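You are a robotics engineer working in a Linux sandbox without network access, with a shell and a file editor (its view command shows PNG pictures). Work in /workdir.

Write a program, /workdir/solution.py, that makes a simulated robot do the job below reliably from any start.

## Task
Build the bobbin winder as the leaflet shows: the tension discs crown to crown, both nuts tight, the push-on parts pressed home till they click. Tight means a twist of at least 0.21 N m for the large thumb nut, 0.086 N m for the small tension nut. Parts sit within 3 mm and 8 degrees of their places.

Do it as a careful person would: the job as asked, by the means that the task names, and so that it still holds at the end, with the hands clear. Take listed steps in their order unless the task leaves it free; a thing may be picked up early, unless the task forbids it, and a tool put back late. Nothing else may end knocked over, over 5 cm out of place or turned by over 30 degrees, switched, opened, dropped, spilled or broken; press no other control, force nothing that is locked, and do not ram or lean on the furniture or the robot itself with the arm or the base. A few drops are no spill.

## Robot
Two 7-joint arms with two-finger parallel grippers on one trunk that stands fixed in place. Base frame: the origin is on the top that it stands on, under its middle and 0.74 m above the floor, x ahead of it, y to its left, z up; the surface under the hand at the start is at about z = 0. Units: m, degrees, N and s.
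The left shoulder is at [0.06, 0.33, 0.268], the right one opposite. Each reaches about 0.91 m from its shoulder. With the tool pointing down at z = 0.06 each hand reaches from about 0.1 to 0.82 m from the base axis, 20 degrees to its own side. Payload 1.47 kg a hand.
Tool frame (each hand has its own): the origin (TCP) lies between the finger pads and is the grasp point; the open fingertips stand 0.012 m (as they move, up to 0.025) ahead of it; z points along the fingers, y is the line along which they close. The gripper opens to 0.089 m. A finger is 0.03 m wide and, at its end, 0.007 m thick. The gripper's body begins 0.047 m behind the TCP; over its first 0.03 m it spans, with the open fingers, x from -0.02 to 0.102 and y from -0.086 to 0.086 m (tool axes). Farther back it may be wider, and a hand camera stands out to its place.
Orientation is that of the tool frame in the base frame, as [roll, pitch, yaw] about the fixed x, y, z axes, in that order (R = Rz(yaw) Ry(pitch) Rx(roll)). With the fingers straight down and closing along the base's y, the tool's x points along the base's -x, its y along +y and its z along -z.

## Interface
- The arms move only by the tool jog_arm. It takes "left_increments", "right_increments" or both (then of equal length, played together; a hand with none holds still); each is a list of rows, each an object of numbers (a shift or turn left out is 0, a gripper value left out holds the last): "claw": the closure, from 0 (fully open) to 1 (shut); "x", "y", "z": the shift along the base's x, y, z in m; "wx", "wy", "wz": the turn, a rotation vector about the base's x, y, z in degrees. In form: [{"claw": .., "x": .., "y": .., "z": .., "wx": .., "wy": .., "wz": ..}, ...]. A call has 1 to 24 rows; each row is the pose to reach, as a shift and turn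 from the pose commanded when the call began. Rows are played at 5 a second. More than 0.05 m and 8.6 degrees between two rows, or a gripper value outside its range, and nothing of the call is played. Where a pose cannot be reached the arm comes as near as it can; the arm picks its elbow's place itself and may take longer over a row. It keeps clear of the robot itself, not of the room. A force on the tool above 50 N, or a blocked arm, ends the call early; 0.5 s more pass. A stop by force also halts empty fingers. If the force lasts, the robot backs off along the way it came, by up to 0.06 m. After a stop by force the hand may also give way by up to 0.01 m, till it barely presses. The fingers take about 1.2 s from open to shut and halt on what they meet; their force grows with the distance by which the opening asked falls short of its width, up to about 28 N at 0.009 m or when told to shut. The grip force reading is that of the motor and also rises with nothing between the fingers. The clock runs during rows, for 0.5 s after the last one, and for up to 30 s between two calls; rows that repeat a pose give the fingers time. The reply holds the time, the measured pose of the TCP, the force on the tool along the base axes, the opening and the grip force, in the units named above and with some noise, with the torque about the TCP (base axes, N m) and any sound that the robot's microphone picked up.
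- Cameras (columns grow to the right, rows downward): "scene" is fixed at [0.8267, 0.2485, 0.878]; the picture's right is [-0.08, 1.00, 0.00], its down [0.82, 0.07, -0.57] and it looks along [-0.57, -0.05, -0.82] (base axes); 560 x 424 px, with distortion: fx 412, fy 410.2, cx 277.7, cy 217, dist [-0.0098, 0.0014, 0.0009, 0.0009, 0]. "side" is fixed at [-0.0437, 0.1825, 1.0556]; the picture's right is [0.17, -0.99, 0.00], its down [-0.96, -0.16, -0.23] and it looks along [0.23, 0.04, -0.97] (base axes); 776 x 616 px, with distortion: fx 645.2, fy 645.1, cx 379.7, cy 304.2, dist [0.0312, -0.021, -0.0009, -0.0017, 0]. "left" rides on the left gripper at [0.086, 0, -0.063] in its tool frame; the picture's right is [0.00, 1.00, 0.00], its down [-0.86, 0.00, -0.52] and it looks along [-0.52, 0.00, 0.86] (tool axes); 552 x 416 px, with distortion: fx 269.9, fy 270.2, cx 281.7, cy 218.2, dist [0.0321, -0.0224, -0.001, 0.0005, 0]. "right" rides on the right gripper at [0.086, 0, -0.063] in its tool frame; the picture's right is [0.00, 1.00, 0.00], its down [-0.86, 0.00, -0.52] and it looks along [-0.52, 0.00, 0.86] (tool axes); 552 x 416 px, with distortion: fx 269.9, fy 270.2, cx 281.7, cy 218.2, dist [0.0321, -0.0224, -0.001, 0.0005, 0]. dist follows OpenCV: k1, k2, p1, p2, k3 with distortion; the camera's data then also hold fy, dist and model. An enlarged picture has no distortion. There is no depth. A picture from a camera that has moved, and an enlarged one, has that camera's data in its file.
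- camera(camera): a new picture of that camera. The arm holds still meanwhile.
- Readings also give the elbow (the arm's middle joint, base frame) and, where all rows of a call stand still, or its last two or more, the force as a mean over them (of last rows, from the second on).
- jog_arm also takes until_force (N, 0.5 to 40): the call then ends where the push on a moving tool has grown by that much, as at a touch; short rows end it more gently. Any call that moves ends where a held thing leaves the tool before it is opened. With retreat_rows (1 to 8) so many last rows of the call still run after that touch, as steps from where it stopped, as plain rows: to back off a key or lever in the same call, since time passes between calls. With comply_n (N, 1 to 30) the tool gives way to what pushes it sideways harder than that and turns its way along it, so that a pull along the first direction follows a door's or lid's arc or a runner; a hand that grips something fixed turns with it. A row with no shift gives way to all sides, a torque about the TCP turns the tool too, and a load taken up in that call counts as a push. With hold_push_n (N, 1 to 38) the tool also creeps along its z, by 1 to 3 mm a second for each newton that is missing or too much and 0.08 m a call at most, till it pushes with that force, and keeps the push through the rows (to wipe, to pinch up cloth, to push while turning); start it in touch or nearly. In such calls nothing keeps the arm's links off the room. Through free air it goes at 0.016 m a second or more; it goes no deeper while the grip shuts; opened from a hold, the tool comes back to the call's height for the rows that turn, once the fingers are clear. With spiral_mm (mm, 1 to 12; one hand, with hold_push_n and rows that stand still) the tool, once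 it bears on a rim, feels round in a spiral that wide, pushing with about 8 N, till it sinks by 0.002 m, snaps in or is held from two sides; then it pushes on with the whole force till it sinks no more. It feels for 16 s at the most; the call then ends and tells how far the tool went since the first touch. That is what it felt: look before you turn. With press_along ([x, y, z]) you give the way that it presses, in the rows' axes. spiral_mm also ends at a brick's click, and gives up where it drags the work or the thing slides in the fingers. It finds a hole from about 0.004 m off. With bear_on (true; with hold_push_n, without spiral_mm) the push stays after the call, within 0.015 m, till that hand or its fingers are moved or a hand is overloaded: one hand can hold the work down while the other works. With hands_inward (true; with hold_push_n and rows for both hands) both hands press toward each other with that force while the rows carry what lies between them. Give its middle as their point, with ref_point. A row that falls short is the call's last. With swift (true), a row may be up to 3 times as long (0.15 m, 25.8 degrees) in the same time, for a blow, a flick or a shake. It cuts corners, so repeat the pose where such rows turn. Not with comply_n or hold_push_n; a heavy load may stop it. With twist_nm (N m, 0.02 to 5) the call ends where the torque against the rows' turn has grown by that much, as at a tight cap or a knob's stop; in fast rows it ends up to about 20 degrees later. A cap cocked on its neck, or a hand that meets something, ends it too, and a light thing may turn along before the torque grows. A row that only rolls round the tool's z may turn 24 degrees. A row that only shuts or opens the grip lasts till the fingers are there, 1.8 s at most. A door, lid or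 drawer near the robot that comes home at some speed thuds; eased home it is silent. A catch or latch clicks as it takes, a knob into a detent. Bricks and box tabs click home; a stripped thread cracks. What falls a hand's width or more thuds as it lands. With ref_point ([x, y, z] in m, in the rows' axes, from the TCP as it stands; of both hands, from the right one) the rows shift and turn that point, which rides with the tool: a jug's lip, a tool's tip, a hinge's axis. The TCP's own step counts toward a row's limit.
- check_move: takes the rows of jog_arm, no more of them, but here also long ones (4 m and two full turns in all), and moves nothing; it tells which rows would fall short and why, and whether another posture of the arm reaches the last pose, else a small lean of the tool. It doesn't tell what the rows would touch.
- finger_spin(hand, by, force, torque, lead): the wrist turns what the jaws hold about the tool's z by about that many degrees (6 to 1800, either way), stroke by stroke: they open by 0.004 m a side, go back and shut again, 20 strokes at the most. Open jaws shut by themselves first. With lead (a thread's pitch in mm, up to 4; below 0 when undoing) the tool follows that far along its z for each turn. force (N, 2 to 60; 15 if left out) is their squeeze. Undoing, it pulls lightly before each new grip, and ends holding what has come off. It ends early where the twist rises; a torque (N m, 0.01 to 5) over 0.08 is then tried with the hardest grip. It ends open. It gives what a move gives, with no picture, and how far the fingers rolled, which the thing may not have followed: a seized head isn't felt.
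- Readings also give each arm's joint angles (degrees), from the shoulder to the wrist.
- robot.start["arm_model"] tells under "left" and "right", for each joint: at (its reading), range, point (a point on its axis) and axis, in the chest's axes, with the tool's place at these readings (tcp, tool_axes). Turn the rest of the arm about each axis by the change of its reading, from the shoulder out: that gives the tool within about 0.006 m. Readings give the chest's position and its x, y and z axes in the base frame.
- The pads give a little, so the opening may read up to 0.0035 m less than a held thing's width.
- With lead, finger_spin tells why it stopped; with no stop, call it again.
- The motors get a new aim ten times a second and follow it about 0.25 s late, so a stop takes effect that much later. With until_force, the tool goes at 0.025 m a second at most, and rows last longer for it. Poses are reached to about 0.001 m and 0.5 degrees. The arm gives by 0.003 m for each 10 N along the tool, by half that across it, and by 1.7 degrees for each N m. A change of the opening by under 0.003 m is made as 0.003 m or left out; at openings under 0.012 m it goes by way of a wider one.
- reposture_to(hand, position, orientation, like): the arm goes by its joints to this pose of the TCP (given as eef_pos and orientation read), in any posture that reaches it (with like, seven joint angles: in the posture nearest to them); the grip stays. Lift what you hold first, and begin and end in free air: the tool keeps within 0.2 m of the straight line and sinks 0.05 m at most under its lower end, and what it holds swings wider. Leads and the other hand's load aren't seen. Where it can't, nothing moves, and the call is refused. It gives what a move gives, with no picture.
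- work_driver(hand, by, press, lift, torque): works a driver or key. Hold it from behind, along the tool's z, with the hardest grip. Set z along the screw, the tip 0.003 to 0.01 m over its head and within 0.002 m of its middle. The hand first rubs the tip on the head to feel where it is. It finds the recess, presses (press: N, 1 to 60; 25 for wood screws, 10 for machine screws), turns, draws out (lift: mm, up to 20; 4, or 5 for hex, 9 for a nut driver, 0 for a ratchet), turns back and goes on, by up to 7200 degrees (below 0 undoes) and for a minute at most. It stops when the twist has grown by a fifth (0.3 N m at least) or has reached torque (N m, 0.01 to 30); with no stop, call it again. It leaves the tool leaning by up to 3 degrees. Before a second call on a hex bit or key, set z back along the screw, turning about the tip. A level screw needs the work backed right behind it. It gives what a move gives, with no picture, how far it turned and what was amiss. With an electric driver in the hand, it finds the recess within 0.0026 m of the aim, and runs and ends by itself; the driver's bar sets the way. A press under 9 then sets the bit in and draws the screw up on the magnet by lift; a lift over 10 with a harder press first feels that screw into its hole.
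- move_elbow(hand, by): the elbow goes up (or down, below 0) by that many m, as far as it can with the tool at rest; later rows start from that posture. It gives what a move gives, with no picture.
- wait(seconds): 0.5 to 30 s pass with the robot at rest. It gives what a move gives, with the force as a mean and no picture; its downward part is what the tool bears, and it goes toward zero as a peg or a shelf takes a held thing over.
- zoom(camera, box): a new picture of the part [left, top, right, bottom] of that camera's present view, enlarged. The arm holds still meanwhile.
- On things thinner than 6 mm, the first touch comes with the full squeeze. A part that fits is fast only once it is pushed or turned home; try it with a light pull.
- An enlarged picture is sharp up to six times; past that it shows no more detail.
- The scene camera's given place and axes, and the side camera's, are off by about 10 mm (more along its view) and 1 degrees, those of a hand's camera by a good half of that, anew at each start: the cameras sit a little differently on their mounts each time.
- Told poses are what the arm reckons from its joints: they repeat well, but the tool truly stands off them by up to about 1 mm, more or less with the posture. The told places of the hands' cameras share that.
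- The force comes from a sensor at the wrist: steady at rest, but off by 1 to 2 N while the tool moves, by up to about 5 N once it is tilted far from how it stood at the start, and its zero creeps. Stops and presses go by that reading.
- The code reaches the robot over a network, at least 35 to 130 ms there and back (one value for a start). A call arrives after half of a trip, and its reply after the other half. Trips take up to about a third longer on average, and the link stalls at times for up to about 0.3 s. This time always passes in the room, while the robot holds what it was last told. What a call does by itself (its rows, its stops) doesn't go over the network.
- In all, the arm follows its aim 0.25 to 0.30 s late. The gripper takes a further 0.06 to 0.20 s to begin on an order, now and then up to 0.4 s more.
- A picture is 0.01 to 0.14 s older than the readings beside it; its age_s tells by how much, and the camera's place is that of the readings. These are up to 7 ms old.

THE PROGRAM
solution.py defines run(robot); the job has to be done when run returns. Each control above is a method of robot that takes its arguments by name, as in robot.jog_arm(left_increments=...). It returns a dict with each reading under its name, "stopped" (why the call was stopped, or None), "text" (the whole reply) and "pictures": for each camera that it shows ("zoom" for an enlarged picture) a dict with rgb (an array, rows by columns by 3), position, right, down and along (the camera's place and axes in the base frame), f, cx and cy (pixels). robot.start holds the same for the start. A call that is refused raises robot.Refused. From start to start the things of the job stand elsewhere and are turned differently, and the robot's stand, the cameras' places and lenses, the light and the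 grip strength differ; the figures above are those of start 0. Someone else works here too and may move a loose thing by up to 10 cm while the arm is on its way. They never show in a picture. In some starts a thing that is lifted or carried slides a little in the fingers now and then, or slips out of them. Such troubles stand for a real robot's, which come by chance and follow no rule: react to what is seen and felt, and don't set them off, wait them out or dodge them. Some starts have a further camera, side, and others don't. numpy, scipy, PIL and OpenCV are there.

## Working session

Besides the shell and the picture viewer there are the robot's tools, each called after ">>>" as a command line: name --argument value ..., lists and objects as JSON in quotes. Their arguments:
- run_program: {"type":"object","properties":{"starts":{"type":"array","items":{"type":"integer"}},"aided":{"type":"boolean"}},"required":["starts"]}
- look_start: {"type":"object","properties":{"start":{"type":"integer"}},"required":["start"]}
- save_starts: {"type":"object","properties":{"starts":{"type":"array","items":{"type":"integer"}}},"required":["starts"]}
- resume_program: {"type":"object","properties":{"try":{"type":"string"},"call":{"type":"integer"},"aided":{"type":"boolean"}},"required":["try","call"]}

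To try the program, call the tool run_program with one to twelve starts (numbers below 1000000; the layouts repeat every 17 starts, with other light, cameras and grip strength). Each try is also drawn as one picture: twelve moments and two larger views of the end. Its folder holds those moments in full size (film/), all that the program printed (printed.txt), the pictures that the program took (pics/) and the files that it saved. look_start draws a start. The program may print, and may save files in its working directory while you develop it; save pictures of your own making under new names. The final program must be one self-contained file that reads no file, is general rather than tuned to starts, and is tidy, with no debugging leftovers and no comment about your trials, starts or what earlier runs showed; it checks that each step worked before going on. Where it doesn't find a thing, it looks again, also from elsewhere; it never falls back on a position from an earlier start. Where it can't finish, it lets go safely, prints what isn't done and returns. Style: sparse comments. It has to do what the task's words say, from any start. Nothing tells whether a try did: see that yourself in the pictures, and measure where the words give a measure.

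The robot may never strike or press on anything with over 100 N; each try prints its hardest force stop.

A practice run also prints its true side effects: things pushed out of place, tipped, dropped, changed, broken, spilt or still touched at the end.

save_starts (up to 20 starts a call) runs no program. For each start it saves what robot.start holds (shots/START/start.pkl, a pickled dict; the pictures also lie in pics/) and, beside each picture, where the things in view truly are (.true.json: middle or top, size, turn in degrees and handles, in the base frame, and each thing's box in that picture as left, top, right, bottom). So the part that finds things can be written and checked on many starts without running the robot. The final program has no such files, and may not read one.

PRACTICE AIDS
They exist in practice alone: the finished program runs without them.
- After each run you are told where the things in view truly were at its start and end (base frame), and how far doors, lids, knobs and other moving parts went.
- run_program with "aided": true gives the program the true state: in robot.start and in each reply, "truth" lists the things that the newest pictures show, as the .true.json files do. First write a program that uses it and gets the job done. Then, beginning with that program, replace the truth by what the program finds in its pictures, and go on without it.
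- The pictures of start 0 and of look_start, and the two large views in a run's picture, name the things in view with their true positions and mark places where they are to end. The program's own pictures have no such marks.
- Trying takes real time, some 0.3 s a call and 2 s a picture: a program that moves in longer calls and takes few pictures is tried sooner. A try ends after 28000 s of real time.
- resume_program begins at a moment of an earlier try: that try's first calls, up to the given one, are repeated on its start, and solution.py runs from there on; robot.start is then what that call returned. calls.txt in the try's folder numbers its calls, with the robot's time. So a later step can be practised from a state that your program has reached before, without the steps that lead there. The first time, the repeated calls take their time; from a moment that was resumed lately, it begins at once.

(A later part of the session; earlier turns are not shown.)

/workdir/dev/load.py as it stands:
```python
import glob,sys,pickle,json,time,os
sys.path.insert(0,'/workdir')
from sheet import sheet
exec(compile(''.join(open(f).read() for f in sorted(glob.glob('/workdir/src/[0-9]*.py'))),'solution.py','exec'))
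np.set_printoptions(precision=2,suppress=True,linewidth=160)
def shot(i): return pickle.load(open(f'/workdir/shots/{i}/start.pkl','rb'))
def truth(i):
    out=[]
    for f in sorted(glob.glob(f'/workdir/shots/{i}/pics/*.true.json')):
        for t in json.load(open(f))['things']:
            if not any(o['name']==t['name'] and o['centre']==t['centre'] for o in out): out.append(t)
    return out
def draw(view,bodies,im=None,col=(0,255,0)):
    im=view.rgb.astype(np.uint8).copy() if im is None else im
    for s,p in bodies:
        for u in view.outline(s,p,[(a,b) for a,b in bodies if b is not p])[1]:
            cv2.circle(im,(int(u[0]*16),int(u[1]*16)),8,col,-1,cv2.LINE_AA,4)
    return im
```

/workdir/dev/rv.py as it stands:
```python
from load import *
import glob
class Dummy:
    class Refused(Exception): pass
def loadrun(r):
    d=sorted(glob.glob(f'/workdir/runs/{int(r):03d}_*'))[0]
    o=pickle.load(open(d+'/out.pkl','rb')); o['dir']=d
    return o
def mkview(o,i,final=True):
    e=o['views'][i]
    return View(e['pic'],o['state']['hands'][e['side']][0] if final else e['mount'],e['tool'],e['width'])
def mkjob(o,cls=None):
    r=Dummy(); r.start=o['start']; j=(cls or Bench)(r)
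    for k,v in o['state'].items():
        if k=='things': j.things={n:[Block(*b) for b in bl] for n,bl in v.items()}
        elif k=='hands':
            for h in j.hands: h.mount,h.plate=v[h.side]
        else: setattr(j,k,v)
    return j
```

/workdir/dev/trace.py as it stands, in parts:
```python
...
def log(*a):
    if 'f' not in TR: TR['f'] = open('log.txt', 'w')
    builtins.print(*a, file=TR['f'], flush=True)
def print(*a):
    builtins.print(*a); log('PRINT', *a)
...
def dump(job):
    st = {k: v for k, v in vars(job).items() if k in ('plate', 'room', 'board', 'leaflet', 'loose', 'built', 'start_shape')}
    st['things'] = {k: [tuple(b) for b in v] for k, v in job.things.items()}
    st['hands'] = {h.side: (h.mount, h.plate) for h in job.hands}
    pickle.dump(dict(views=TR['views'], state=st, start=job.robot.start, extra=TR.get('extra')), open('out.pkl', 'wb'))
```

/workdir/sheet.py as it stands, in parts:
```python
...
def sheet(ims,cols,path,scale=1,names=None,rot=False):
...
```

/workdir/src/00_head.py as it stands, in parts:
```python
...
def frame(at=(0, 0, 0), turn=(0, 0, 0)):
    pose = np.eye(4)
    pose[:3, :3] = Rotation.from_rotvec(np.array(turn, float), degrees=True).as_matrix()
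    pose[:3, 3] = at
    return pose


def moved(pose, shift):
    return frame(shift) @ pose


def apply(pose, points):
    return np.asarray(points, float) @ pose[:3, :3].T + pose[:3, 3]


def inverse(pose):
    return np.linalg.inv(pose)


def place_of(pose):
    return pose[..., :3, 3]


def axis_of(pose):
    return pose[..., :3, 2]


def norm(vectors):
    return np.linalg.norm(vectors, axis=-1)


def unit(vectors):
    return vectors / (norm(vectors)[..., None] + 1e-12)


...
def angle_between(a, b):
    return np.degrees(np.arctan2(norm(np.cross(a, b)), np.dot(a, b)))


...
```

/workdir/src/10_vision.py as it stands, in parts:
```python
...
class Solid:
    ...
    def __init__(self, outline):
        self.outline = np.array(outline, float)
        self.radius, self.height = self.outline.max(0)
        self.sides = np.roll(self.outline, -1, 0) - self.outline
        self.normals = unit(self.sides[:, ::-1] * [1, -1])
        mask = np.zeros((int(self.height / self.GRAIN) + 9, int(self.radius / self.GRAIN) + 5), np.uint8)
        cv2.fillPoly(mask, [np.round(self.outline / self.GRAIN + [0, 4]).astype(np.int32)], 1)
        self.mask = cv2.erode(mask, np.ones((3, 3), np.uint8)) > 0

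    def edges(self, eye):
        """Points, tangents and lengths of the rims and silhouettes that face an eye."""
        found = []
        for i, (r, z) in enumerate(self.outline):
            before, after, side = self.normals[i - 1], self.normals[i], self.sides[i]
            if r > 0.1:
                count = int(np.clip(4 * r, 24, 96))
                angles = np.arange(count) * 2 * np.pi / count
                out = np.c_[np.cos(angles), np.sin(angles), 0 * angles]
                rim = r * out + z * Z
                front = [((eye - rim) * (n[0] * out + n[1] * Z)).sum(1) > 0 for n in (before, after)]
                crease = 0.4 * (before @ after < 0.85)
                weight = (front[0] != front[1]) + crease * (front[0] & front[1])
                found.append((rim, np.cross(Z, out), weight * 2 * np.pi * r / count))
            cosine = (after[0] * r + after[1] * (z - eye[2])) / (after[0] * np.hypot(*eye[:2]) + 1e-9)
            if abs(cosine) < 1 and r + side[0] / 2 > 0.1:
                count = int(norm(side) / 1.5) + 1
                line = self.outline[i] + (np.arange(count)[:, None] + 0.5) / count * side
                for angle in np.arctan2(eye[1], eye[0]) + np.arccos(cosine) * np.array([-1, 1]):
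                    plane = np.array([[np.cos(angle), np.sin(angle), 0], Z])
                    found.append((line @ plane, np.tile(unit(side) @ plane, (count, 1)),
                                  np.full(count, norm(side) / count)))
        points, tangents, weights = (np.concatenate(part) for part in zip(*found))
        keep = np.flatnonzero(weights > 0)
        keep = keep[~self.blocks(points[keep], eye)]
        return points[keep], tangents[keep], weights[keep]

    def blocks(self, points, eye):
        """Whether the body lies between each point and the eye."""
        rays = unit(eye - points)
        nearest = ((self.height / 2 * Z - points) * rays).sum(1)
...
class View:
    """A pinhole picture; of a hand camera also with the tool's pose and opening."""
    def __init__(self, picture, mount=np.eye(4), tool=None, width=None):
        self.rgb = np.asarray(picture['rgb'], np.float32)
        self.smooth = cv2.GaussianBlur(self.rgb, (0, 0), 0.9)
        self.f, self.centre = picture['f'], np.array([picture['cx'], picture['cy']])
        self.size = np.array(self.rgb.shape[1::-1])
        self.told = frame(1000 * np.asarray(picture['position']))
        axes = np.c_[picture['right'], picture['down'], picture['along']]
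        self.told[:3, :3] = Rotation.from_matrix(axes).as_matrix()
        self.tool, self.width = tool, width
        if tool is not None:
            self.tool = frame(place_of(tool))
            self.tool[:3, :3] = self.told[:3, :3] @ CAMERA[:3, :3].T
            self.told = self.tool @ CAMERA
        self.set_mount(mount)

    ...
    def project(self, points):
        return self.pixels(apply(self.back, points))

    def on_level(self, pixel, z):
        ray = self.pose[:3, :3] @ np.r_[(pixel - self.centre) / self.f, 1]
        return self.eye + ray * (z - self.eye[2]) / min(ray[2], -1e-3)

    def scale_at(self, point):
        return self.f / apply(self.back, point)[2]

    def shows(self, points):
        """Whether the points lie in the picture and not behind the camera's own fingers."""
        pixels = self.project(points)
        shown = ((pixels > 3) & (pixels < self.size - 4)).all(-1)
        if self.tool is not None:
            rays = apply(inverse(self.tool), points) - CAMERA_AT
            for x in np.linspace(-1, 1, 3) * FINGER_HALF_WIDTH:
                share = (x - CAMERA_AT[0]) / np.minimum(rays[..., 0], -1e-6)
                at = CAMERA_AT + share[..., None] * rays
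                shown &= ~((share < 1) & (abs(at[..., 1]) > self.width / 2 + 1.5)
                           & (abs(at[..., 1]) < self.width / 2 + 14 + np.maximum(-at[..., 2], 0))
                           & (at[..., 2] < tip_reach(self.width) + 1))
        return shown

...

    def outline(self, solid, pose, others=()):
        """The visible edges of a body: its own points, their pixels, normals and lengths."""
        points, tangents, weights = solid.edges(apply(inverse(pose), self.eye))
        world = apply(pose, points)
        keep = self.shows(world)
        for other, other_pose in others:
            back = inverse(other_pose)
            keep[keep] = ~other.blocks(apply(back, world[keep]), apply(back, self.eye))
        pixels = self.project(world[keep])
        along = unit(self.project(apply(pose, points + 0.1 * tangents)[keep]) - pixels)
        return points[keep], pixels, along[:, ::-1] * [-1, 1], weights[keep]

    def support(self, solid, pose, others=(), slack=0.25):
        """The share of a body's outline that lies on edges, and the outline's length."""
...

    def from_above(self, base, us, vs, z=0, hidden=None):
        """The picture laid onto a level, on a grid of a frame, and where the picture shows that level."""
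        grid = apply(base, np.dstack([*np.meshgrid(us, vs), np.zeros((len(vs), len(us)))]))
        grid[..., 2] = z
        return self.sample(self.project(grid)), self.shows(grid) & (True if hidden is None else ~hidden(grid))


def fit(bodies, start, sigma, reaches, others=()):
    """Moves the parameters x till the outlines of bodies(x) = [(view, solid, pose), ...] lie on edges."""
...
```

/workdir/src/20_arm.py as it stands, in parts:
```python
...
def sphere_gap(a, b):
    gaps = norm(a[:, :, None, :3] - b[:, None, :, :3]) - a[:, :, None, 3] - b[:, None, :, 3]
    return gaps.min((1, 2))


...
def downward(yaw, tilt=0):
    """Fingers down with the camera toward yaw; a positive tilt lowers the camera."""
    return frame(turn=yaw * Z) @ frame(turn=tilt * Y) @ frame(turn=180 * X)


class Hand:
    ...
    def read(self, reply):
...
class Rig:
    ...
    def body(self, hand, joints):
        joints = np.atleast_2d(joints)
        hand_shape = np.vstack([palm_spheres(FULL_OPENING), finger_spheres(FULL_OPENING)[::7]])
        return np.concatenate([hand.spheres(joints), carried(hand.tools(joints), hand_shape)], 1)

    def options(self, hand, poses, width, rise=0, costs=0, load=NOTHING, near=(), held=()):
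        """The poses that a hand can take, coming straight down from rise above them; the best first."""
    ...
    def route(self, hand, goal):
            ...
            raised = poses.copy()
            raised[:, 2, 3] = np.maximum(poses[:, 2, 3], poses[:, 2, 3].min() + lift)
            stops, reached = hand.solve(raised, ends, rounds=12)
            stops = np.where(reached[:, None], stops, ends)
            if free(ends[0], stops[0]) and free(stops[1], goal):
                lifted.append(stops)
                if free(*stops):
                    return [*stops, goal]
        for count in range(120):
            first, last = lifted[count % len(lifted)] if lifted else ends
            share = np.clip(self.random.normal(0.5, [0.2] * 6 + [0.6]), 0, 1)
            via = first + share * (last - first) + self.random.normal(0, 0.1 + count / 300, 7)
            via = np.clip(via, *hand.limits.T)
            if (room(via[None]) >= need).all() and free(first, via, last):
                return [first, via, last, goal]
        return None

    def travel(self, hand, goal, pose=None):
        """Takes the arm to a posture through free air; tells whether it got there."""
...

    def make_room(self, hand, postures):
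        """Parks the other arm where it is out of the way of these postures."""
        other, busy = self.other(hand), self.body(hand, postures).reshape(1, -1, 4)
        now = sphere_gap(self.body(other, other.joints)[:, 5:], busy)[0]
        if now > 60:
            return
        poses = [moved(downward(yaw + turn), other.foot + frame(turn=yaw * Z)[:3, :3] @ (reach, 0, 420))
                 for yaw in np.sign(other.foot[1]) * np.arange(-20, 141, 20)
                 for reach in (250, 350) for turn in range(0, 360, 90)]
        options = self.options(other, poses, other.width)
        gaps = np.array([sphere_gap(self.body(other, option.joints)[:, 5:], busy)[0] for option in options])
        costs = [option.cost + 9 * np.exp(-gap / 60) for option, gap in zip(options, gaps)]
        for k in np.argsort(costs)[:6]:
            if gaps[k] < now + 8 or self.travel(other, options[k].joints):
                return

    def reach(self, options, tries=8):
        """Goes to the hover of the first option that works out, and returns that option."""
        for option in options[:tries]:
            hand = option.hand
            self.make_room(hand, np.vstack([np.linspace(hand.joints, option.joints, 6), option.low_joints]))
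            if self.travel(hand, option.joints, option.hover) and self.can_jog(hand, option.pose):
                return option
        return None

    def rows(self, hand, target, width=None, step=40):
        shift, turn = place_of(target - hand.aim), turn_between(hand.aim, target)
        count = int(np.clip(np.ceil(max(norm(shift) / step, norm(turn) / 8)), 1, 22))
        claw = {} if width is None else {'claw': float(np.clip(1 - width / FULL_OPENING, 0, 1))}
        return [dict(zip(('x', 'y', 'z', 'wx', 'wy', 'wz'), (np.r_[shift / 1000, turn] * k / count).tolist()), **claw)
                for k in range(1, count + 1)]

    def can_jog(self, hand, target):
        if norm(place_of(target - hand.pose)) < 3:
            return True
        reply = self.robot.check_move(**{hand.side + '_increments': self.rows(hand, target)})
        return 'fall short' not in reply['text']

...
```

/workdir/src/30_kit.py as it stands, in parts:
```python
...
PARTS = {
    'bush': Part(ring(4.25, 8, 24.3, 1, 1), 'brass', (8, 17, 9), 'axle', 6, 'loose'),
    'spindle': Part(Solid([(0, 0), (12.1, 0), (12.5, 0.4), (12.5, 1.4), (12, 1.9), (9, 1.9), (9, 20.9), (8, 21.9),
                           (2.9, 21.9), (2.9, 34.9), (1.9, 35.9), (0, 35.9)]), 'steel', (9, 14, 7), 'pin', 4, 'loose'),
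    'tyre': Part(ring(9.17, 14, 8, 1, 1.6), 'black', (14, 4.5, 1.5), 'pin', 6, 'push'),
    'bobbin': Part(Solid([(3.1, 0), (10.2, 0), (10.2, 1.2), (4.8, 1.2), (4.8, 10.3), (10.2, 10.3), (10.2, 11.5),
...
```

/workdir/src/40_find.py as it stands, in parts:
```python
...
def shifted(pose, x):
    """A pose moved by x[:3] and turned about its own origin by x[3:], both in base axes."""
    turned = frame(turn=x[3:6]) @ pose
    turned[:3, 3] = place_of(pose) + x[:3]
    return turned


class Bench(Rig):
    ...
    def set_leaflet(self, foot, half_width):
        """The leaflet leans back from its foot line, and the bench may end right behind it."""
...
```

```bash
cd /workdir/dev && grep -m2 REFUSED ../runs/010_start9/log.txt | cut -c190-500; cat > t_park.py <<'E'
from rv import *
import glob
def loadrun2(r,s):
    d=f'/workdir/runs/{r:03d}_start{s}'; o=pickle.load(open(d+'/out.pkl','rb')); o['dir']=d; return o
o=loadrun2(10,9); j=mkjob(o); L,R=j.hands
j.things.pop('board',0); j.things.pop('pegs',0); j.set_leaflet(j.room @ frame((40, 140, 0)), 320)
L.joints=np.radians([30, -56, -30, 117, -27, 113, -139]); R.joints=np.radians([57, 27, 0, 98, 0, 55, -48])
goal=np.radians([33.246, -30.891, 0.0, 141.454, -0.004, 69.435, -146.753])
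other=R; busy=j.body(L,np.linspace(L.joints,goal,6)).reshape(1,-1,4)
print('now',sphere_gap(j.body(other, other.joints)[:, 5:], busy))
poses = [moved(downward(yaw + turn), other.foot + frame(turn=yaw * Z)[:3, :3] @ (reach, 0, 420)) for yaw in np.sign(other.foot[1]) * np.arange(-20, 141, 20) for reach in (250, 350) for turn in range(0, 360, 90)]
op=j.options(other,poses,89); print(len(op))
for k in op[:40]:
    g=sphere_gap(j.body(other, k.joints)[:, 5:], busy)[0]
    print(round(k.cost,2),round(g),place_of(k.pose),np.degrees(k.joints).round())
print(apply(inverse(j.room),R.foot),apply(inverse(j.room),L.foot),[ (apply(inverse(j.room),place_of(b.pose)),b.half) for b in j.things['walls']])
E
python3 t_park.py
```

```text
und no way there; nothing moved
found no way there; nothing moved
now [-49.02]
7
1.29 319 [-131.61 -490.8   420.  ] [ -70.  -56.  -30.  117.  -27.  113. -139.]
1.47 319 [-131.61 -490.8   420.  ] [-70. -56. -30. 117. -27. 113. -49.]
1.66 309 [ -65.1  -546.61  420.  ] [-120.  -40.   -0.  119.    0.  101.   90.]
1.74 319 [-131.61 -490.8   420.  ] [-70. -56. -30. 117. -27. 113. 131.]
1.79 340 [ -65.1  -546.61  420.  ] [-50. -56. -30. 117. -27. 113. 131.]
2.16 303 [-131.61 -490.8   420.  ] [-140.  -40.    0.  119.    0.  101.  -90.]
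2.16 303 [-131.61 -490.8   420.  ] [-140.  -40.   -0.  119.    0.  101.   90.]
[541.78 158.4    0.  ] [  72.9 -306.1    0. ] [(array([   0. , 1157.1, 1000. ]), array([2000. ,  842.9, 1000. ])), (array([-1290.,     0.,  1000.]), array([ 710., 2000., 1000.])), (array([1449.25,    0.  , 1000.  ]), array([ 550.75, 2000.  , 1000.  ]))]
```

```bash
cd /workdir && python3 - <<'E'
f='src/20_arm.py'
s=open(f).read()
a=s.index("    def make_room(self"); b=s.index("    def rows(self")
s=s[:a]+'''    def make_room(self, hand, postures):
        """Parks the other arm out of the way of these postures; tells whether they are clear."""
        other, busy = self.other(hand), self.body(hand, postures).reshape(1, -1, 4)

        def gap(joints):
            return sphere_gap(self.body(other, joints)[:, 5:], busy)[0]

        if gap(other.joints) < 50:
            poses = [moved(downward(yaw + turn), other.foot + apply(frame(turn=yaw * Z), (reach, 0, height)))
                     for yaw in np.sign(other.foot[1]) * np.arange(-60, 121, 15)
                     for reach, height in ((200, 330), (270, 420), (360, 380)) for turn in range(0, 360, 90)]
            options = [option for option in self.options(other, poses, other.width)[:150]
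                       if gap(option.joints) > gap(other.joints) + 8]
            options.sort(key=lambda option: option.cost + 9 * np.exp(-gap(option.joints) / 50))
            any(self.travel(other, option.joints) for option in options[:12:3])
        return gap(other.joints) > -5

    def reach(self, options, tries=6):
        """Goes to the hover of the first option that works out, and returns that option."""
        failed = []
        for option in options:
            hand = option.hand
            if any(hand is tried.hand and abs(option.joints - tried.joints).max() < 0.4 for tried in failed):
                continue
            postures = np.vstack([np.linspace(hand.joints, option.joints, 6), option.low_joints])
            if ((self.make_room(hand, postures) or self.make_room(hand, postures[-2:]))
                    and self.travel(hand, option.joints, option.hover) and self.can_jog(hand, option.pose)):
                return option
            failed.append(option)
            if len(failed) == tries:
                break
        return None

'''+s[b:]
s=s.replace("for count in range(120):","for count in range(80):").replace("0.1 + count / 300","0.1 + count / 200")
open(f,'w').write(s)
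E
cat >> dev/rv.py <<'E'
def loadrun2(r,s):
    d=f'/workdir/runs/{int(r):03d}_start{s}'; o=pickle.load(open(d+'/out.pkl','rb')); o['dir']=d; return o
SURVEY={s:(9 if s in (0,2,4,8) else 7 if s==3 else 10) for s in range(17)}
NAMES={'axle bush':'bush','drive wheel':'wheel','flat washer':'washer','bobbin spindle':'spindle','steel bobbin':'bobbin','tension disc':'disc','tension spring':'spring','felt pad':'felt','mint thread spool':'spool','large thumb nut':'large nut','crank knob':'knob','rubber tyre':'tyre','small tension nut':'small nut','guide post':'guide post','spool pin':'spool pin','spool stopper':'stopper'}
def tname(t):
    n=NAMES.get(t['name'],t['name'])
    return n if n!='disc' else 'lower disc' if t['tilt']<90 else 'upper disc'
def truths(o,upto=None):
    T={}
    for e in o['views'][:upto]:
        for t in e['truth']: T[tname(t)]=t
    return T
E
cd dev; cat > t_seeds.py <<'E'
from rv import *
ims=[];names=[]
for s in range(17):
    o=loadrun2(SURVEY[s],s); T=truths(o)
    spots=[e for e in o['views'] if e['tag']=='spot']
    miss=[n for n in PARTS if n not in T]
    out=[]
    for n,t in T.items():
        c=1000*np.array(t['centre']); best=(1e9,None)
        for i,e in enumerate(o['views']):
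            if e['tag']!='spot': continue
            v=View(dict(e['pic'],rgb=e['pic']['rgb'][:2,:2]),e['mount'],e['tool'],e['width']); p=v.project(c)
            d=abs(p-(276,208))/v.scale_at(c)
            if norm(d)<best[0]: best=(norm(d),i)
        if best[0]>22: out.append((n,round(best[0])))
    print(s,len(spots),'not in truth',miss,'far from centre',out,[(n,t['tilt'],t['centre'][2]) for n,t in T.items() if n in('stopper','spring','washer','tyre','felt') and (t['tilt'] or n=='stopper')], 'board' , o['state']['board'] is not None)
E
python3 t_seeds.py
```

```text
0 33 not in truth ['stopper'] far from centre [] [('spring', 90, 0.018)] board True
1 34 not in truth ['stopper'] far from centre [] [] board True
2 32 not in truth ['stopper'] far from centre [] [] board True
3 48 not in truth ['stopper'] far from centre [] [] board True
4 38 not in truth [] far from centre [('large nut', 146)] [('stopper', 0, 0.027)] board True
5 44 not in truth ['stopper'] far from centre [] [] board True
6 43 not in truth [] far from centre [] [('stopper', 20, 0.023)] board True
7 43 not in truth ['stopper'] far from centre [] [] board True
8 49 not in truth ['stopper'] far from centre [] [('washer', 22, 0.018)] board True
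9 33 not in truth ['stopper'] far from centre [] [] board True
10 46 not in truth ['stopper'] far from centre [] [] board True
11 42 not in truth ['stopper'] far from centre [] [] board True
12 45 not in truth ['stopper'] far from centre [] [] board True
13 52 not in truth [] far from centre [] [('stopper', 0, 0.027)] board True
14 37 not in truth ['stopper'] far from centre [] [] board True
15 39 not in truth ['stopper'] far from centre [] [] board True
16 40 not in truth ['stopper'] far from centre [] [] board True
```

```bash
cd /workdir/dev && cat > mkdata.py <<'E'
from rv import *
D={}
for s in range(17):
    o=loadrun2(SURVEY[s],s)
    D[s]=dict(views=[{k:e[k] for k in('pic','mount','tool','width','side','point','tag','truth')} for e in o['views'] if e['tag'] in('spot','scan')],state=o['state'],start={k:v for k,v in o['start'].items() if k!='pictures'},dir=o['dir'])
    pickle.dump(D[s],open(f'/workdir/dev/data/{s}.pkl','wb'))
E
mkdir -p data; python3 mkdata.py; cat > t_crops.py <<'E'
from rv import *
rows={n:[] for n in PARTS if n not in('wheel',)}
for s in (0,1,3,4,6,8,9,11,13,15):
    o=pickle.load(open(f'data/{s}.pkl','rb')); T=truths(o)
    for n in rows:
        im=np.zeros((150,150,3),np.uint8)
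        if n in T:
            c=1000*np.array(T[n]['centre']); best=(1e9,None)
            for e in o['views']:
                if e['tag']!='spot': continue
                v=View(dict(e['pic'],rgb=e['pic']['rgb'][:2,:2]),e['mount'],e['tool'],e['width']); p=v.project(c)
                d=norm(p-(276,208))/v.scale_at(c)
                if d<best[0]: best=(d,e,p,v.scale_at(c))
            im=cv2.resize(cv2.getRectSubPix(best[1]['pic']['rgb'],(int(44*best[3]),)*2,tuple(best[2])),(150,150),interpolation=cv2.INTER_AREA)
        rows[n].append(im)
ks=list(rows)
sheet([i for n in ks[:8] for i in rows[n]],10,'../v/a.png'); sheet([i for n in ks[8:] for i in rows[n]],10,'../v/b.png'); print(ks)
E
python3 t_crops.py
```

```text
Traceback (most recent call last):
  File "/workdir/dev/t_crops.py", line 14, in <module>
    im=cv2.resize(cv2.getRectSubPix(best[1]['pic']['rgb'],(int(44*best[3]),)*2,tuple(best[2])),(150,150),interpolation=cv2.INTER_AREA)
                  ~~~~~~~~~~~~~~~~~^^^^^^^^^^^^^^^^^^^^^^^^^^^^^^^^^^^^^^^^^^^^^^^^^^^^^^^^^^^
cv2.error: OpenCV(4.12.0) /io/opencv/modules/core/src/matrix.cpp:246: error: (-215:Assertion failed) s >= 0 in function 'setSize'
```

View /workdir/v/a.png

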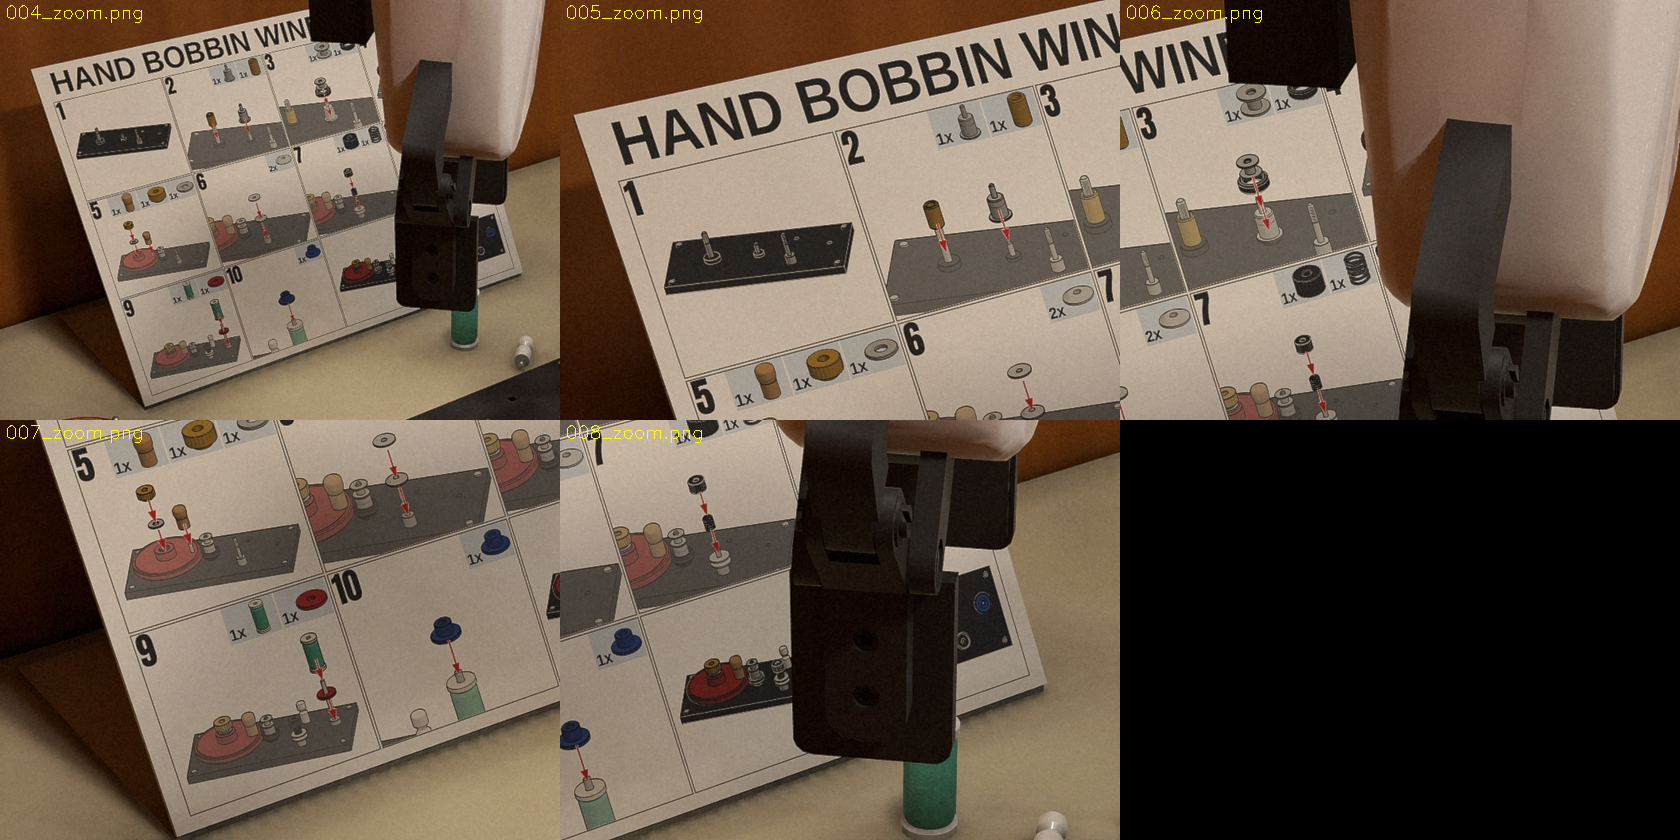

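View /workdir/v/b.png

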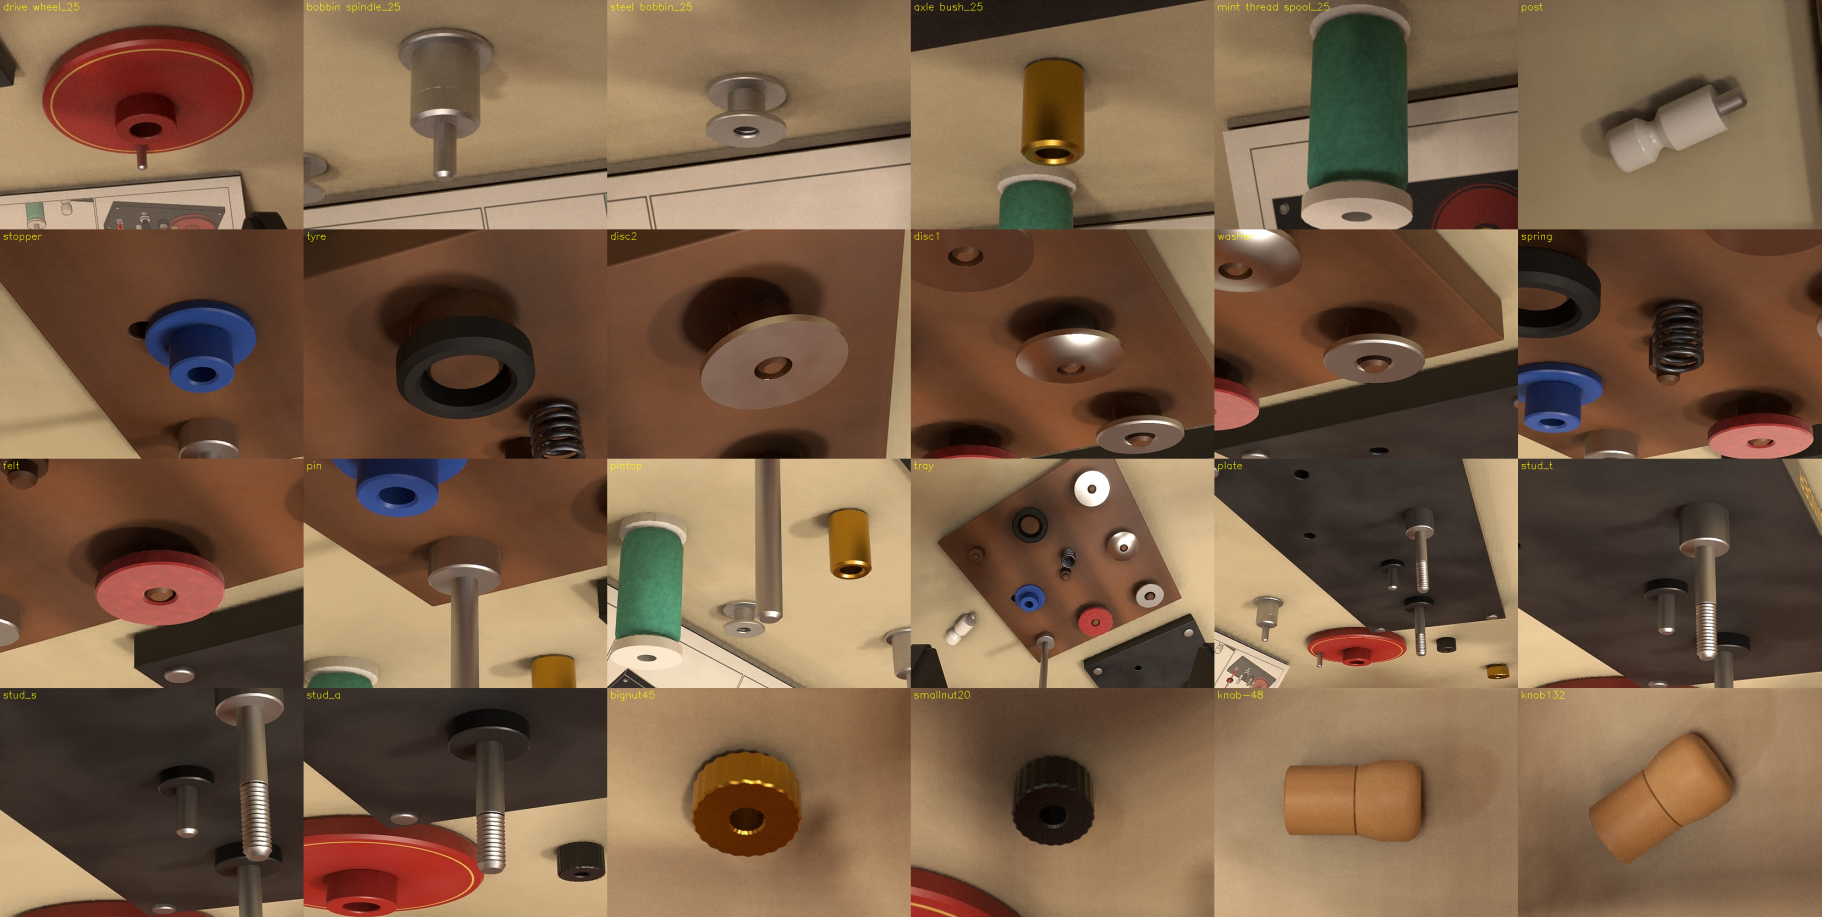

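```bash
cd /workdir/dev && sed -i 's|d=norm(p-(276,208))/v.scale_at(c)|d=norm(p-(276,208))/abs(v.scale_at(c))+1e6*(v.scale_at(c)<0)|' t_crops.py && sed -i "s|sheet(\[i for n in ks\[:8\].*|sheet([i for n in ks for i in rows[n]],20,'../v/a.png',0.66); print(ks)|" t_crops.py && python3 t_crops.py
```

```text
['bush', 'spindle', 'tyre', 'bobbin', 'washer', 'large nut', 'knob', 'lower disc', 'upper disc', 'spring', 'small nut', 'guide post', 'spool pin', 'felt', 'spool', 'stopper']
```

View /workdir/v/a.png

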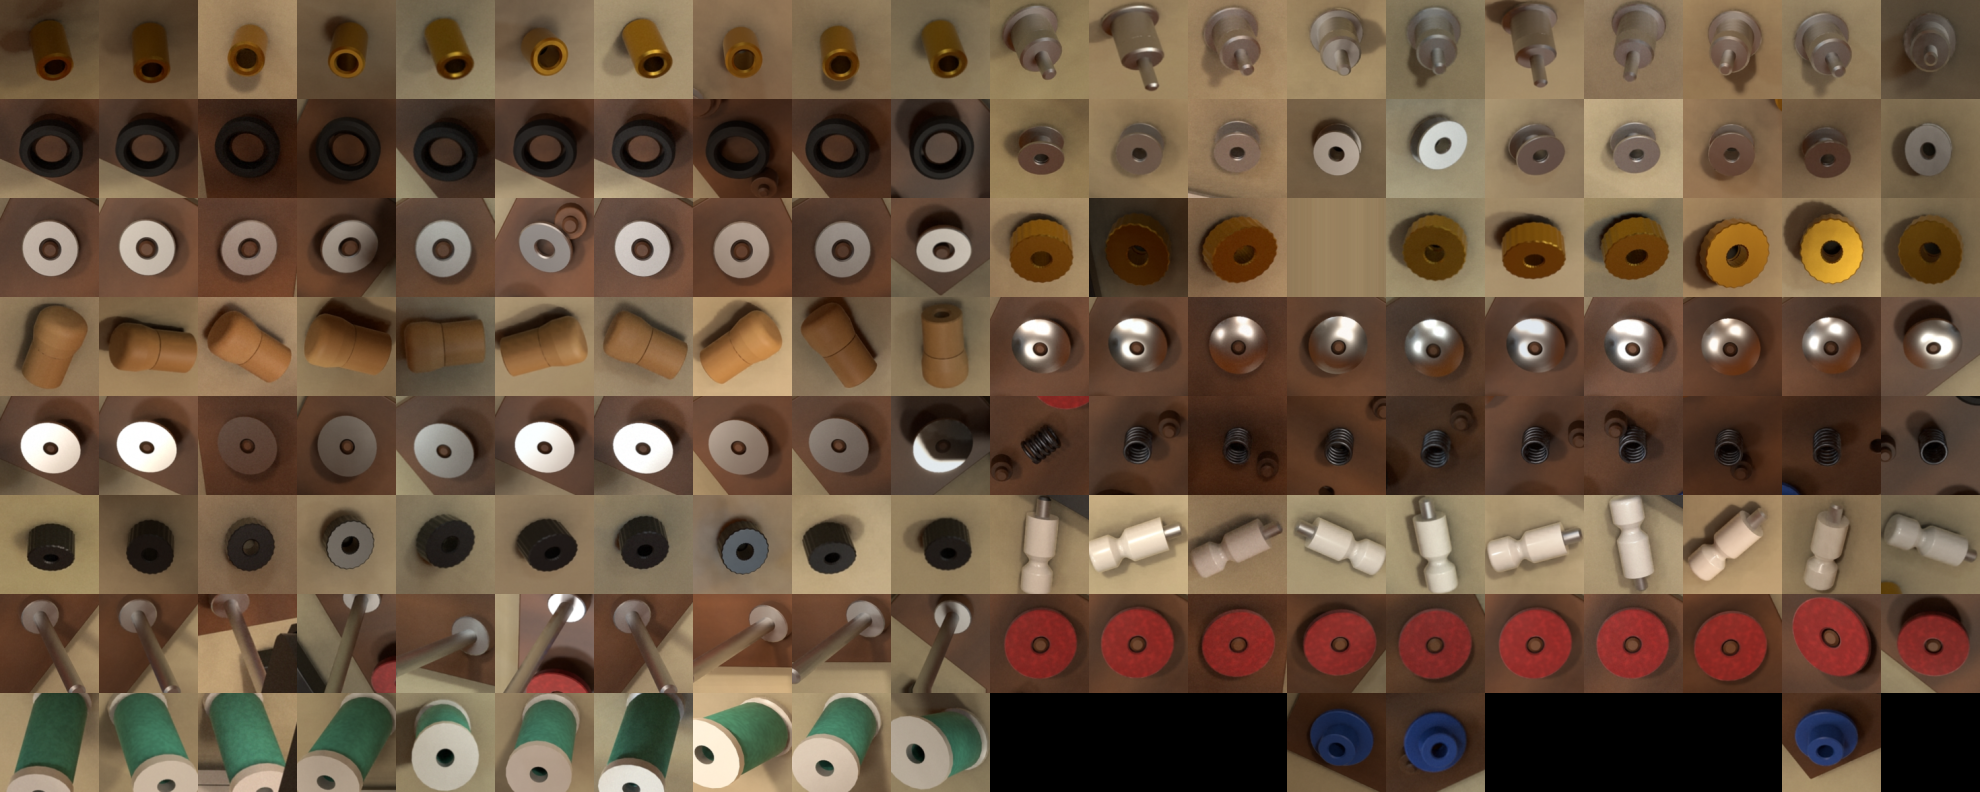

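```bash
cd /workdir && python3 - <<'E'
def sub(f,a,b):
    s=open(f).read(); assert s.count(a)==1,(f,a,s.count(a)); open(f,'w').write(s.replace(a,b))
f='src/10_vision.py'
sub(f,'''        self.mask = cv2.erode(mask, np.ones((3, 3), np.uint8)) > 0

    def edges(self, eye):
        """Points, tangents and lengths of the rims and silhouettes that face an eye."""
        found = []
''','''        self.mask = cv2.erode(mask, np.ones((3, 3), np.uint8)) > 0
        rows, columns = np.nonzero(mask)
        self.middle = (np.average(rows, weights=columns) - 4) * self.GRAIN * Z
        self.traced = {}

    def stances(self):
        """The poses in which the body rests on a level, with its middle over the origin."""
        hull = cv2.convexHull(np.vstack([self.outline, self.outline * [-1, 1]]).astype(np.float32))[:, 0]
        found = []
        for a, b in zip(hull - self.middle[::2], np.roll(hull, -1, 0) - self.middle[::2]):
            along = unit(b - a)
            down = a - along * (a @ along)
            if down[0] > -1e-3 and -(a @ along) > 1 < b @ along and norm(b - a) > 0.3 * norm(down):
                tilt = np.degrees(np.arctan2(abs(down[0]), -down[1]))
                found.append(frame(norm(down) * Z, tilt * Y) @ frame(-self.middle))
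        return sorted(found, key=lambda pose: -pose[2, 2])

    def edges(self, eye):
        """Points, tangents and lengths of the rims and silhouettes that face an eye."""
        sight = eye - self.middle
        key = (int(angle_between(sight, Z) / 1.5), round(8 * np.log(norm(sight))))
        if key not in self.traced:
            slope = np.radians(1.5 * key[0] + 0.75)
            self.traced[key] = self.trace(self.middle + np.exp(key[1] / 8) * (np.sin(slope) * X + np.cos(slope) * Z))
        points, tangents, weights = self.traced[key]
        toward = unit(sight * [1, 1, 0] + 1e-6 * X)
        axes = np.array([toward, [-toward[1], toward[0], 0], Z])
        return points @ axes, tangents @ axes, weights

    def trace(self, eye):
        found = []
''')
sub(f,'''    def from_above(self''','''    def edge_maps(self):
        """For eight directions, how clearly each pixel of a coarse copy lies on an edge."""
        if self.maps is None:
            shrink = min(1, 2.2 / self.scale_at(self.on_level(self.size / 2, 10)))
            small = cv2.GaussianBlur(cv2.resize(self.rgb, None, None, shrink, shrink, cv2.INTER_AREA), (0, 0), 0.7)
            dx, dy = (cv2.Sobel(np.log(small + 20), -1, *order, scale=1 / 8) for order in ((1, 0), (0, 1)))
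            xx, xy, yy = (dx * dx).sum(2), (dx * dy).sum(2), (dy * dy).sum(2)
            floor, maps = 0.012 + 2 * np.median(np.sqrt(xx + yy)), []
            for angle in np.arange(8) * np.pi / 4:
                along = (xx - yy) * np.cos(angle) + 2 * xy * np.sin(angle)
                energy = np.maximum(along - 0.4 * (xx + yy), 0).astype(np.float32)
                maps.append(np.pad(cv2.GaussianBlur(energy / (energy + floor ** 2), (0, 0), 0.8) - 0.3, 120))
            self.maps = shrink, np.array(maps, np.float32)
        return self.maps

    def slide(self, solid, pose, reach, others=()):
        """Slides a body on its level to where most of its outline lies on edges; returns that length and the pose."""
        shrink, maps = self.edge_maps()
        middle = apply(pose, solid.middle)
        span = int(min(reach * self.scale_at(middle) * shrink, 59))
        _, pixels, normals, weights = self.outline(solid, pose, others, margin=span / shrink)
        if len(pixels) < 8:
            return -np.inf, pose
        directions = np.round(np.arctan2(normals[:, 1], normals[:, 0]) * 8 / np.pi).astype(int) % 8
        columns, rows = np.round((pixels.T + 0.5) * shrink - 0.5).astype(int) + 120 - span
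        windows = np.lib.stride_tricks.sliding_window_view(maps, (2 * span + 1,) * 2, (1, 2))
        scores = np.einsum('n,nij->ij', weights.astype(np.float32), windows[directions, rows, columns])
        row, column = np.unravel_index(scores.argmax(), scores.shape)
        shift = (np.array([column, row]) - span) / shrink
        return float(scores.max()), moved(pose, self.on_level(self.project(middle) + shift, middle[2]) - middle)

    def tint(self, solid, pose):
        """The hue inside a body's outline, as log(red / green) and log(blue / green), and its darker light."""
        mask = np.zeros(self.rgb.shape[:2], np.uint8)
        cv2.fillConvexPoly(mask, cv2.convexHull(self.outline(solid, pose)[1].astype(np.int32)), 1)
        light = np.log(self.smooth[mask > 0][::7] + 10)
        return np.r_[np.median(light[:, ::2] - light[:, 1:2], 0), np.percentile(light[:, 1], 25)]

    def from_above(self''')
sub(f,"self.tool, self.width = tool, width\n","self.tool, self.width, self.maps = tool, width, None\n")
sub(f,"def shows(self, points):","def shows(self, points, margin=0):")
sub(f,"shown = ((pixels > 3) & (pixels < self.size - 4)).all(-1)","shown = ((pixels > 3 - margin) & (pixels < self.size - 4 + margin)).all(-1)")
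sub(f,"def outline(self, solid, pose, others=()):","def outline(self, solid, pose, others=(), margin=0):")
sub(f,"keep = self.shows(world)","keep = self.shows(world, margin)")
E
cd dev; cat > t_tint.py <<'E'
from rv import *
for n,p in PARTS.items(): print(n,p.solid.middle[2].round(1),[(round(angle_between(axis_of(s),Z)),round(apply(s,p.solid.middle)[2],1)) for s in p.solid.stances()])
def views(o): return [View(e['pic'],e['mount'],e['tool'],e['width']) for e in o['views']]
R={n:[] for n in PARTS}
for s in range(17):
    o=pickle.load(open(f'data/{s}.pkl','rb')); T=truths(o); V=views(o)
    table=np.median([np.median(np.log(v.rgb[::4,::4].reshape(-1,3)+10),0) for v,e in zip(V,o['views']) if e['tag']=='scan'][:3],0); tb=np.r_[table[::2]-table[1],table[1]]
    print(s,tb)
    for n,t in T.items():
        c=1000*np.array(t['centre']); sol=PARTS[n].solid
        if n in('knob','guide post'): cands=[frame(c*[1,1,0],y*Z)@[q for q in sol.stances() if abs(q[2,2])<.5][0] for y in range(0,360,15)]
        elif t['tilt'] not in(0,180): continue
        else: cands=[frame((*c[:2],1000*t['foot_top_z'][0]))]
        v=min([v for v,e in zip(V,o['views']) if e['tag']=='spot' and v.scale_at(c)>0],key=lambda v:norm(v.project(c)-v.size/2))
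        sc,pose=max([v.slide(sol,p,6) for p in cands],key=lambda x:x[0])
        if sc<-1e3: continue
        x=fit(lambda x:[(v,sol,shifted(pose,x))],np.zeros(6),[2,2,.5,1,1,8],[1.5,1,.6,.4]); pose=shifted(pose,x)
        R[n].append(np.r_[sc,v.support(sol,pose),v.tint(sol,pose),v.tint(sol,pose)-tb,(apply(pose,sol.height/2*Z)-c)[:2]])
for n,r in R.items():
    r=np.array(r); print(f'{n:11s}',len(r),'min',r.min(0),'\n               max',r.max(0))
E
time python3 t_tint.py
```

```text
bush 12.2 [(0, np.float64(12.2)), (90, np.float64(8.0)), (180, np.float64(12.1))]
spindle 11.2 [(0, np.float64(11.2)), (100, np.float64(10.6))]
tyre 4.0 [(0, np.float64(4.0)), (90, np.float64(14.0)), (180, np.float64(4.0))]
bobbin 5.7 [(0, np.float64(5.7)), (90, np.float64(10.2)), (180, np.float64(5.8))]
wheel 5.5 [(0, np.float64(5.5)), (180, np.float64(16.7))]
washer 1.2 [(0, np.float64(1.2)), (180, np.float64(1.2))]
large nut 8.4 [(0, np.float64(8.4)), (90, np.float64(14.0)), (180, np.float64(6.6))]
knob 17.9 [(0, np.float64(17.9)), (86, np.float64(10.1)), (180, np.float64(16.1))]
lower disc 1.5 [(0, np.float64(1.5)), (180, np.float64(2.5))]
upper disc 2.5 [(0, np.float64(2.5)), (180, np.float64(1.5))]
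spring 7.1 [(0, np.float64(7.1)), (90, np.float64(6.3)), (180, np.float64(7.1))]
small nut 6.0 [(0, np.float64(6.0)), (90, np.float64(10.4)), (180, np.float64(6.0))]
guide post 23.4 [(90, np.float64(7.0)), (180, np.float64(18.6))]
spool pin 31.1 [(95, np.float64(7.7))]
felt 2.0 [(0, np.float64(2.0)), (180, np.float64(2.0))]
spool 27.8 [(0, np.float64(27.8)), (90, np.float64(13.5)), (180, np.float64(27.8))]
stopper 4.7 [(0, np.float64(4.7)), (121, np.float64(10.8)), (180, np.float64(8.3))]
0 [ 0.15 -0.32  4.81]
1 [ 0.15 -0.27  4.81]
2 [ 0.14 -0.27  4.98]
3 [ 0.2  -0.28  4.82]
4 [ 0.21 -0.25  4.61]
5 [ 0.18 -0.25  4.8 ]
6 [ 0.1  -0.24  4.98]
7 [ 0.21 -0.23  4.77]
8 [ 0.14 -0.24  4.93]
9 [ 0.13 -0.23  4.88]
10 [ 0.18 -0.23  4.7 ]
11 [ 0.23 -0.29  4.85]
12 [ 0.09 -0.21  4.84]
13 [ 0.14 -0.26  4.88]
14 [ 0.13 -0.25  4.84]
15 [ 0.11 -0.21  4.55]
16 [ 0.17 -0.3   4.85]
bush        17 min [ 81.04   0.75 153.1    0.32  -1.33   3.66   0.19  -1.08  -1.15  -1.44  -1.79] 
               max [ 94.6    0.92 160.89   0.47  -0.83   4.33   0.32  -0.57  -0.51   1.68   2.01]
spindle     17 min [ 48.6    0.53 251.26   0.08  -0.26   4.18  -0.09  -0.01  -0.75  -1.66  -1.02] 
               max [126.23   0.79 259.37   0.19  -0.09   4.62   0.04   0.15   0.01   2.29   3.07]
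tyre        17 min [ 81.85   0.79 241.38   0.12  -0.18   3.02  -0.07   0.08  -1.86  -2.22  -1.97] 
               max [139.34   0.89 249.38   0.24  -0.09   3.39   0.05   0.19  -1.39   1.64   0.95]
bobbin      17 min [ 52.07   0.49 155.62  -0.01  -0.23   4.    -0.13   0.03  -0.78  -1.75  -1.15] 
               max [ 87.07   0.8  169.43   0.33  -0.01   4.67   0.19   0.22   0.08   3.06   1.37]
wheel       17 min [199.59   0.65 419.73   0.72  -0.26   3.37   0.51  -0.    -1.57  -0.79  -2.21] 
               max [378.16   0.96 746.15   1.15  -0.09   3.94   1.     0.14  -0.83   2.54   1.46]
washer      16 min [ 99.4    0.5  169.27  -0.02  -0.1    4.29  -0.22   0.14  -0.32  -1.42  -1.24] 
               max [110.5    0.76 173.94   0.15  -0.01   5.13  -0.03   0.25   0.15   1.16   0.73]
large nut   16 min [ 11.86   0.21 182.35   0.17  -1.31   3.5   -0.01  -1.07  -1.32  -3.24  -0.95] 
               max [121.     0.77 208.04   0.62  -0.21   4.7    0.41   0.04  -0.17   0.74   2.38]
knob        17 min [ 38.03   0.35 151.56   0.25  -0.55   3.96   0.11  -0.29  -0.84  -1.42  -2.17] 
               max [ 80.02   0.87 163.57   0.39  -0.4    4.66   0.25  -0.14  -0.2    1.62   2.27]
lower disc  17 min [ 51.62   0.71 122.36   0.05  -0.2    3.91  -0.12   0.08  -0.86  -1.31  -1.35] 
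               max [ 65.43   0.84 126.77   0.3   -0.05   4.52   0.09   0.21  -0.21   0.86   0.6 ]
upper disc  17 min [ 59.61   0.76 122.36  -0.04  -0.19   3.68  -0.22   0.05  -0.87  -2.29  -1.38] 
               max [ 83.78   0.97 126.77   0.29   0.     5.58   0.08   0.27   0.77   1.47   0.5 ]
spring      16 min [ 30.66   0.66 129.18   0.09  -0.11   2.91  -0.08   0.1   -1.64  -1.    -1.96] 
               max [ 67.94   0.85 134.2    0.23  -0.02   3.68   0.07   0.23  -1.11   1.39   1.28]
small nut   17 min [ 78.72   0.76 146.54  -0.05  -0.25   3.03  -0.28   0.07  -1.8   -5.56  -2.57] 
               max [ 92.63   0.93 158.61   0.26   0.04   3.98   0.08   0.33  -0.62   1.13   2.13]
guide post  17 min [-17.2    0.31 155.24   0.05  -0.15   3.67  -0.14   0.11  -1.31  -3.42  -3.55] 
               max [ 62.61   0.84 192.72   0.15   0.02   5.17   0.01   0.28   0.41   1.02   2.1 ]
spool pin   17 min [ 39.44   0.56 222.87   0.14  -0.27   4.    -0.06  -0.04  -0.82  -2.12  -1.46] 
               max [112.24   0.85 262.48   0.25  -0.15   4.41   0.07   0.08  -0.41   2.32   1.05]
felt        17 min [ 91.65   0.75 205.64   0.93  -0.13   3.75   0.75   0.11  -1.06  -2.37  -1.56] 
               max [120.29   0.9  208.24   1.05  -0.07   4.16   0.9    0.21  -0.63   0.85   1.22]
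spool       17 min [ 80.35   0.72 274.3   -0.16  -0.26   4.21  -0.34  -0.    -0.68  -1.58  -0.92] 
               max [178.21   0.96 319.56   0.11  -0.09   4.91  -0.04   0.17   0.03   1.94   1.75]
stopper     2 min [123.47   0.66 236.04  -0.29   0.5    3.69  -0.49   0.75  -1.11  -0.55  -2.54] 
               max [124.52   0.75 240.44  -0.28   0.53   3.77  -0.42   0.79  -0.92   0.14   1.41]
real	0m8.385s
user	0m7.899s
sys	0m0.680s
```

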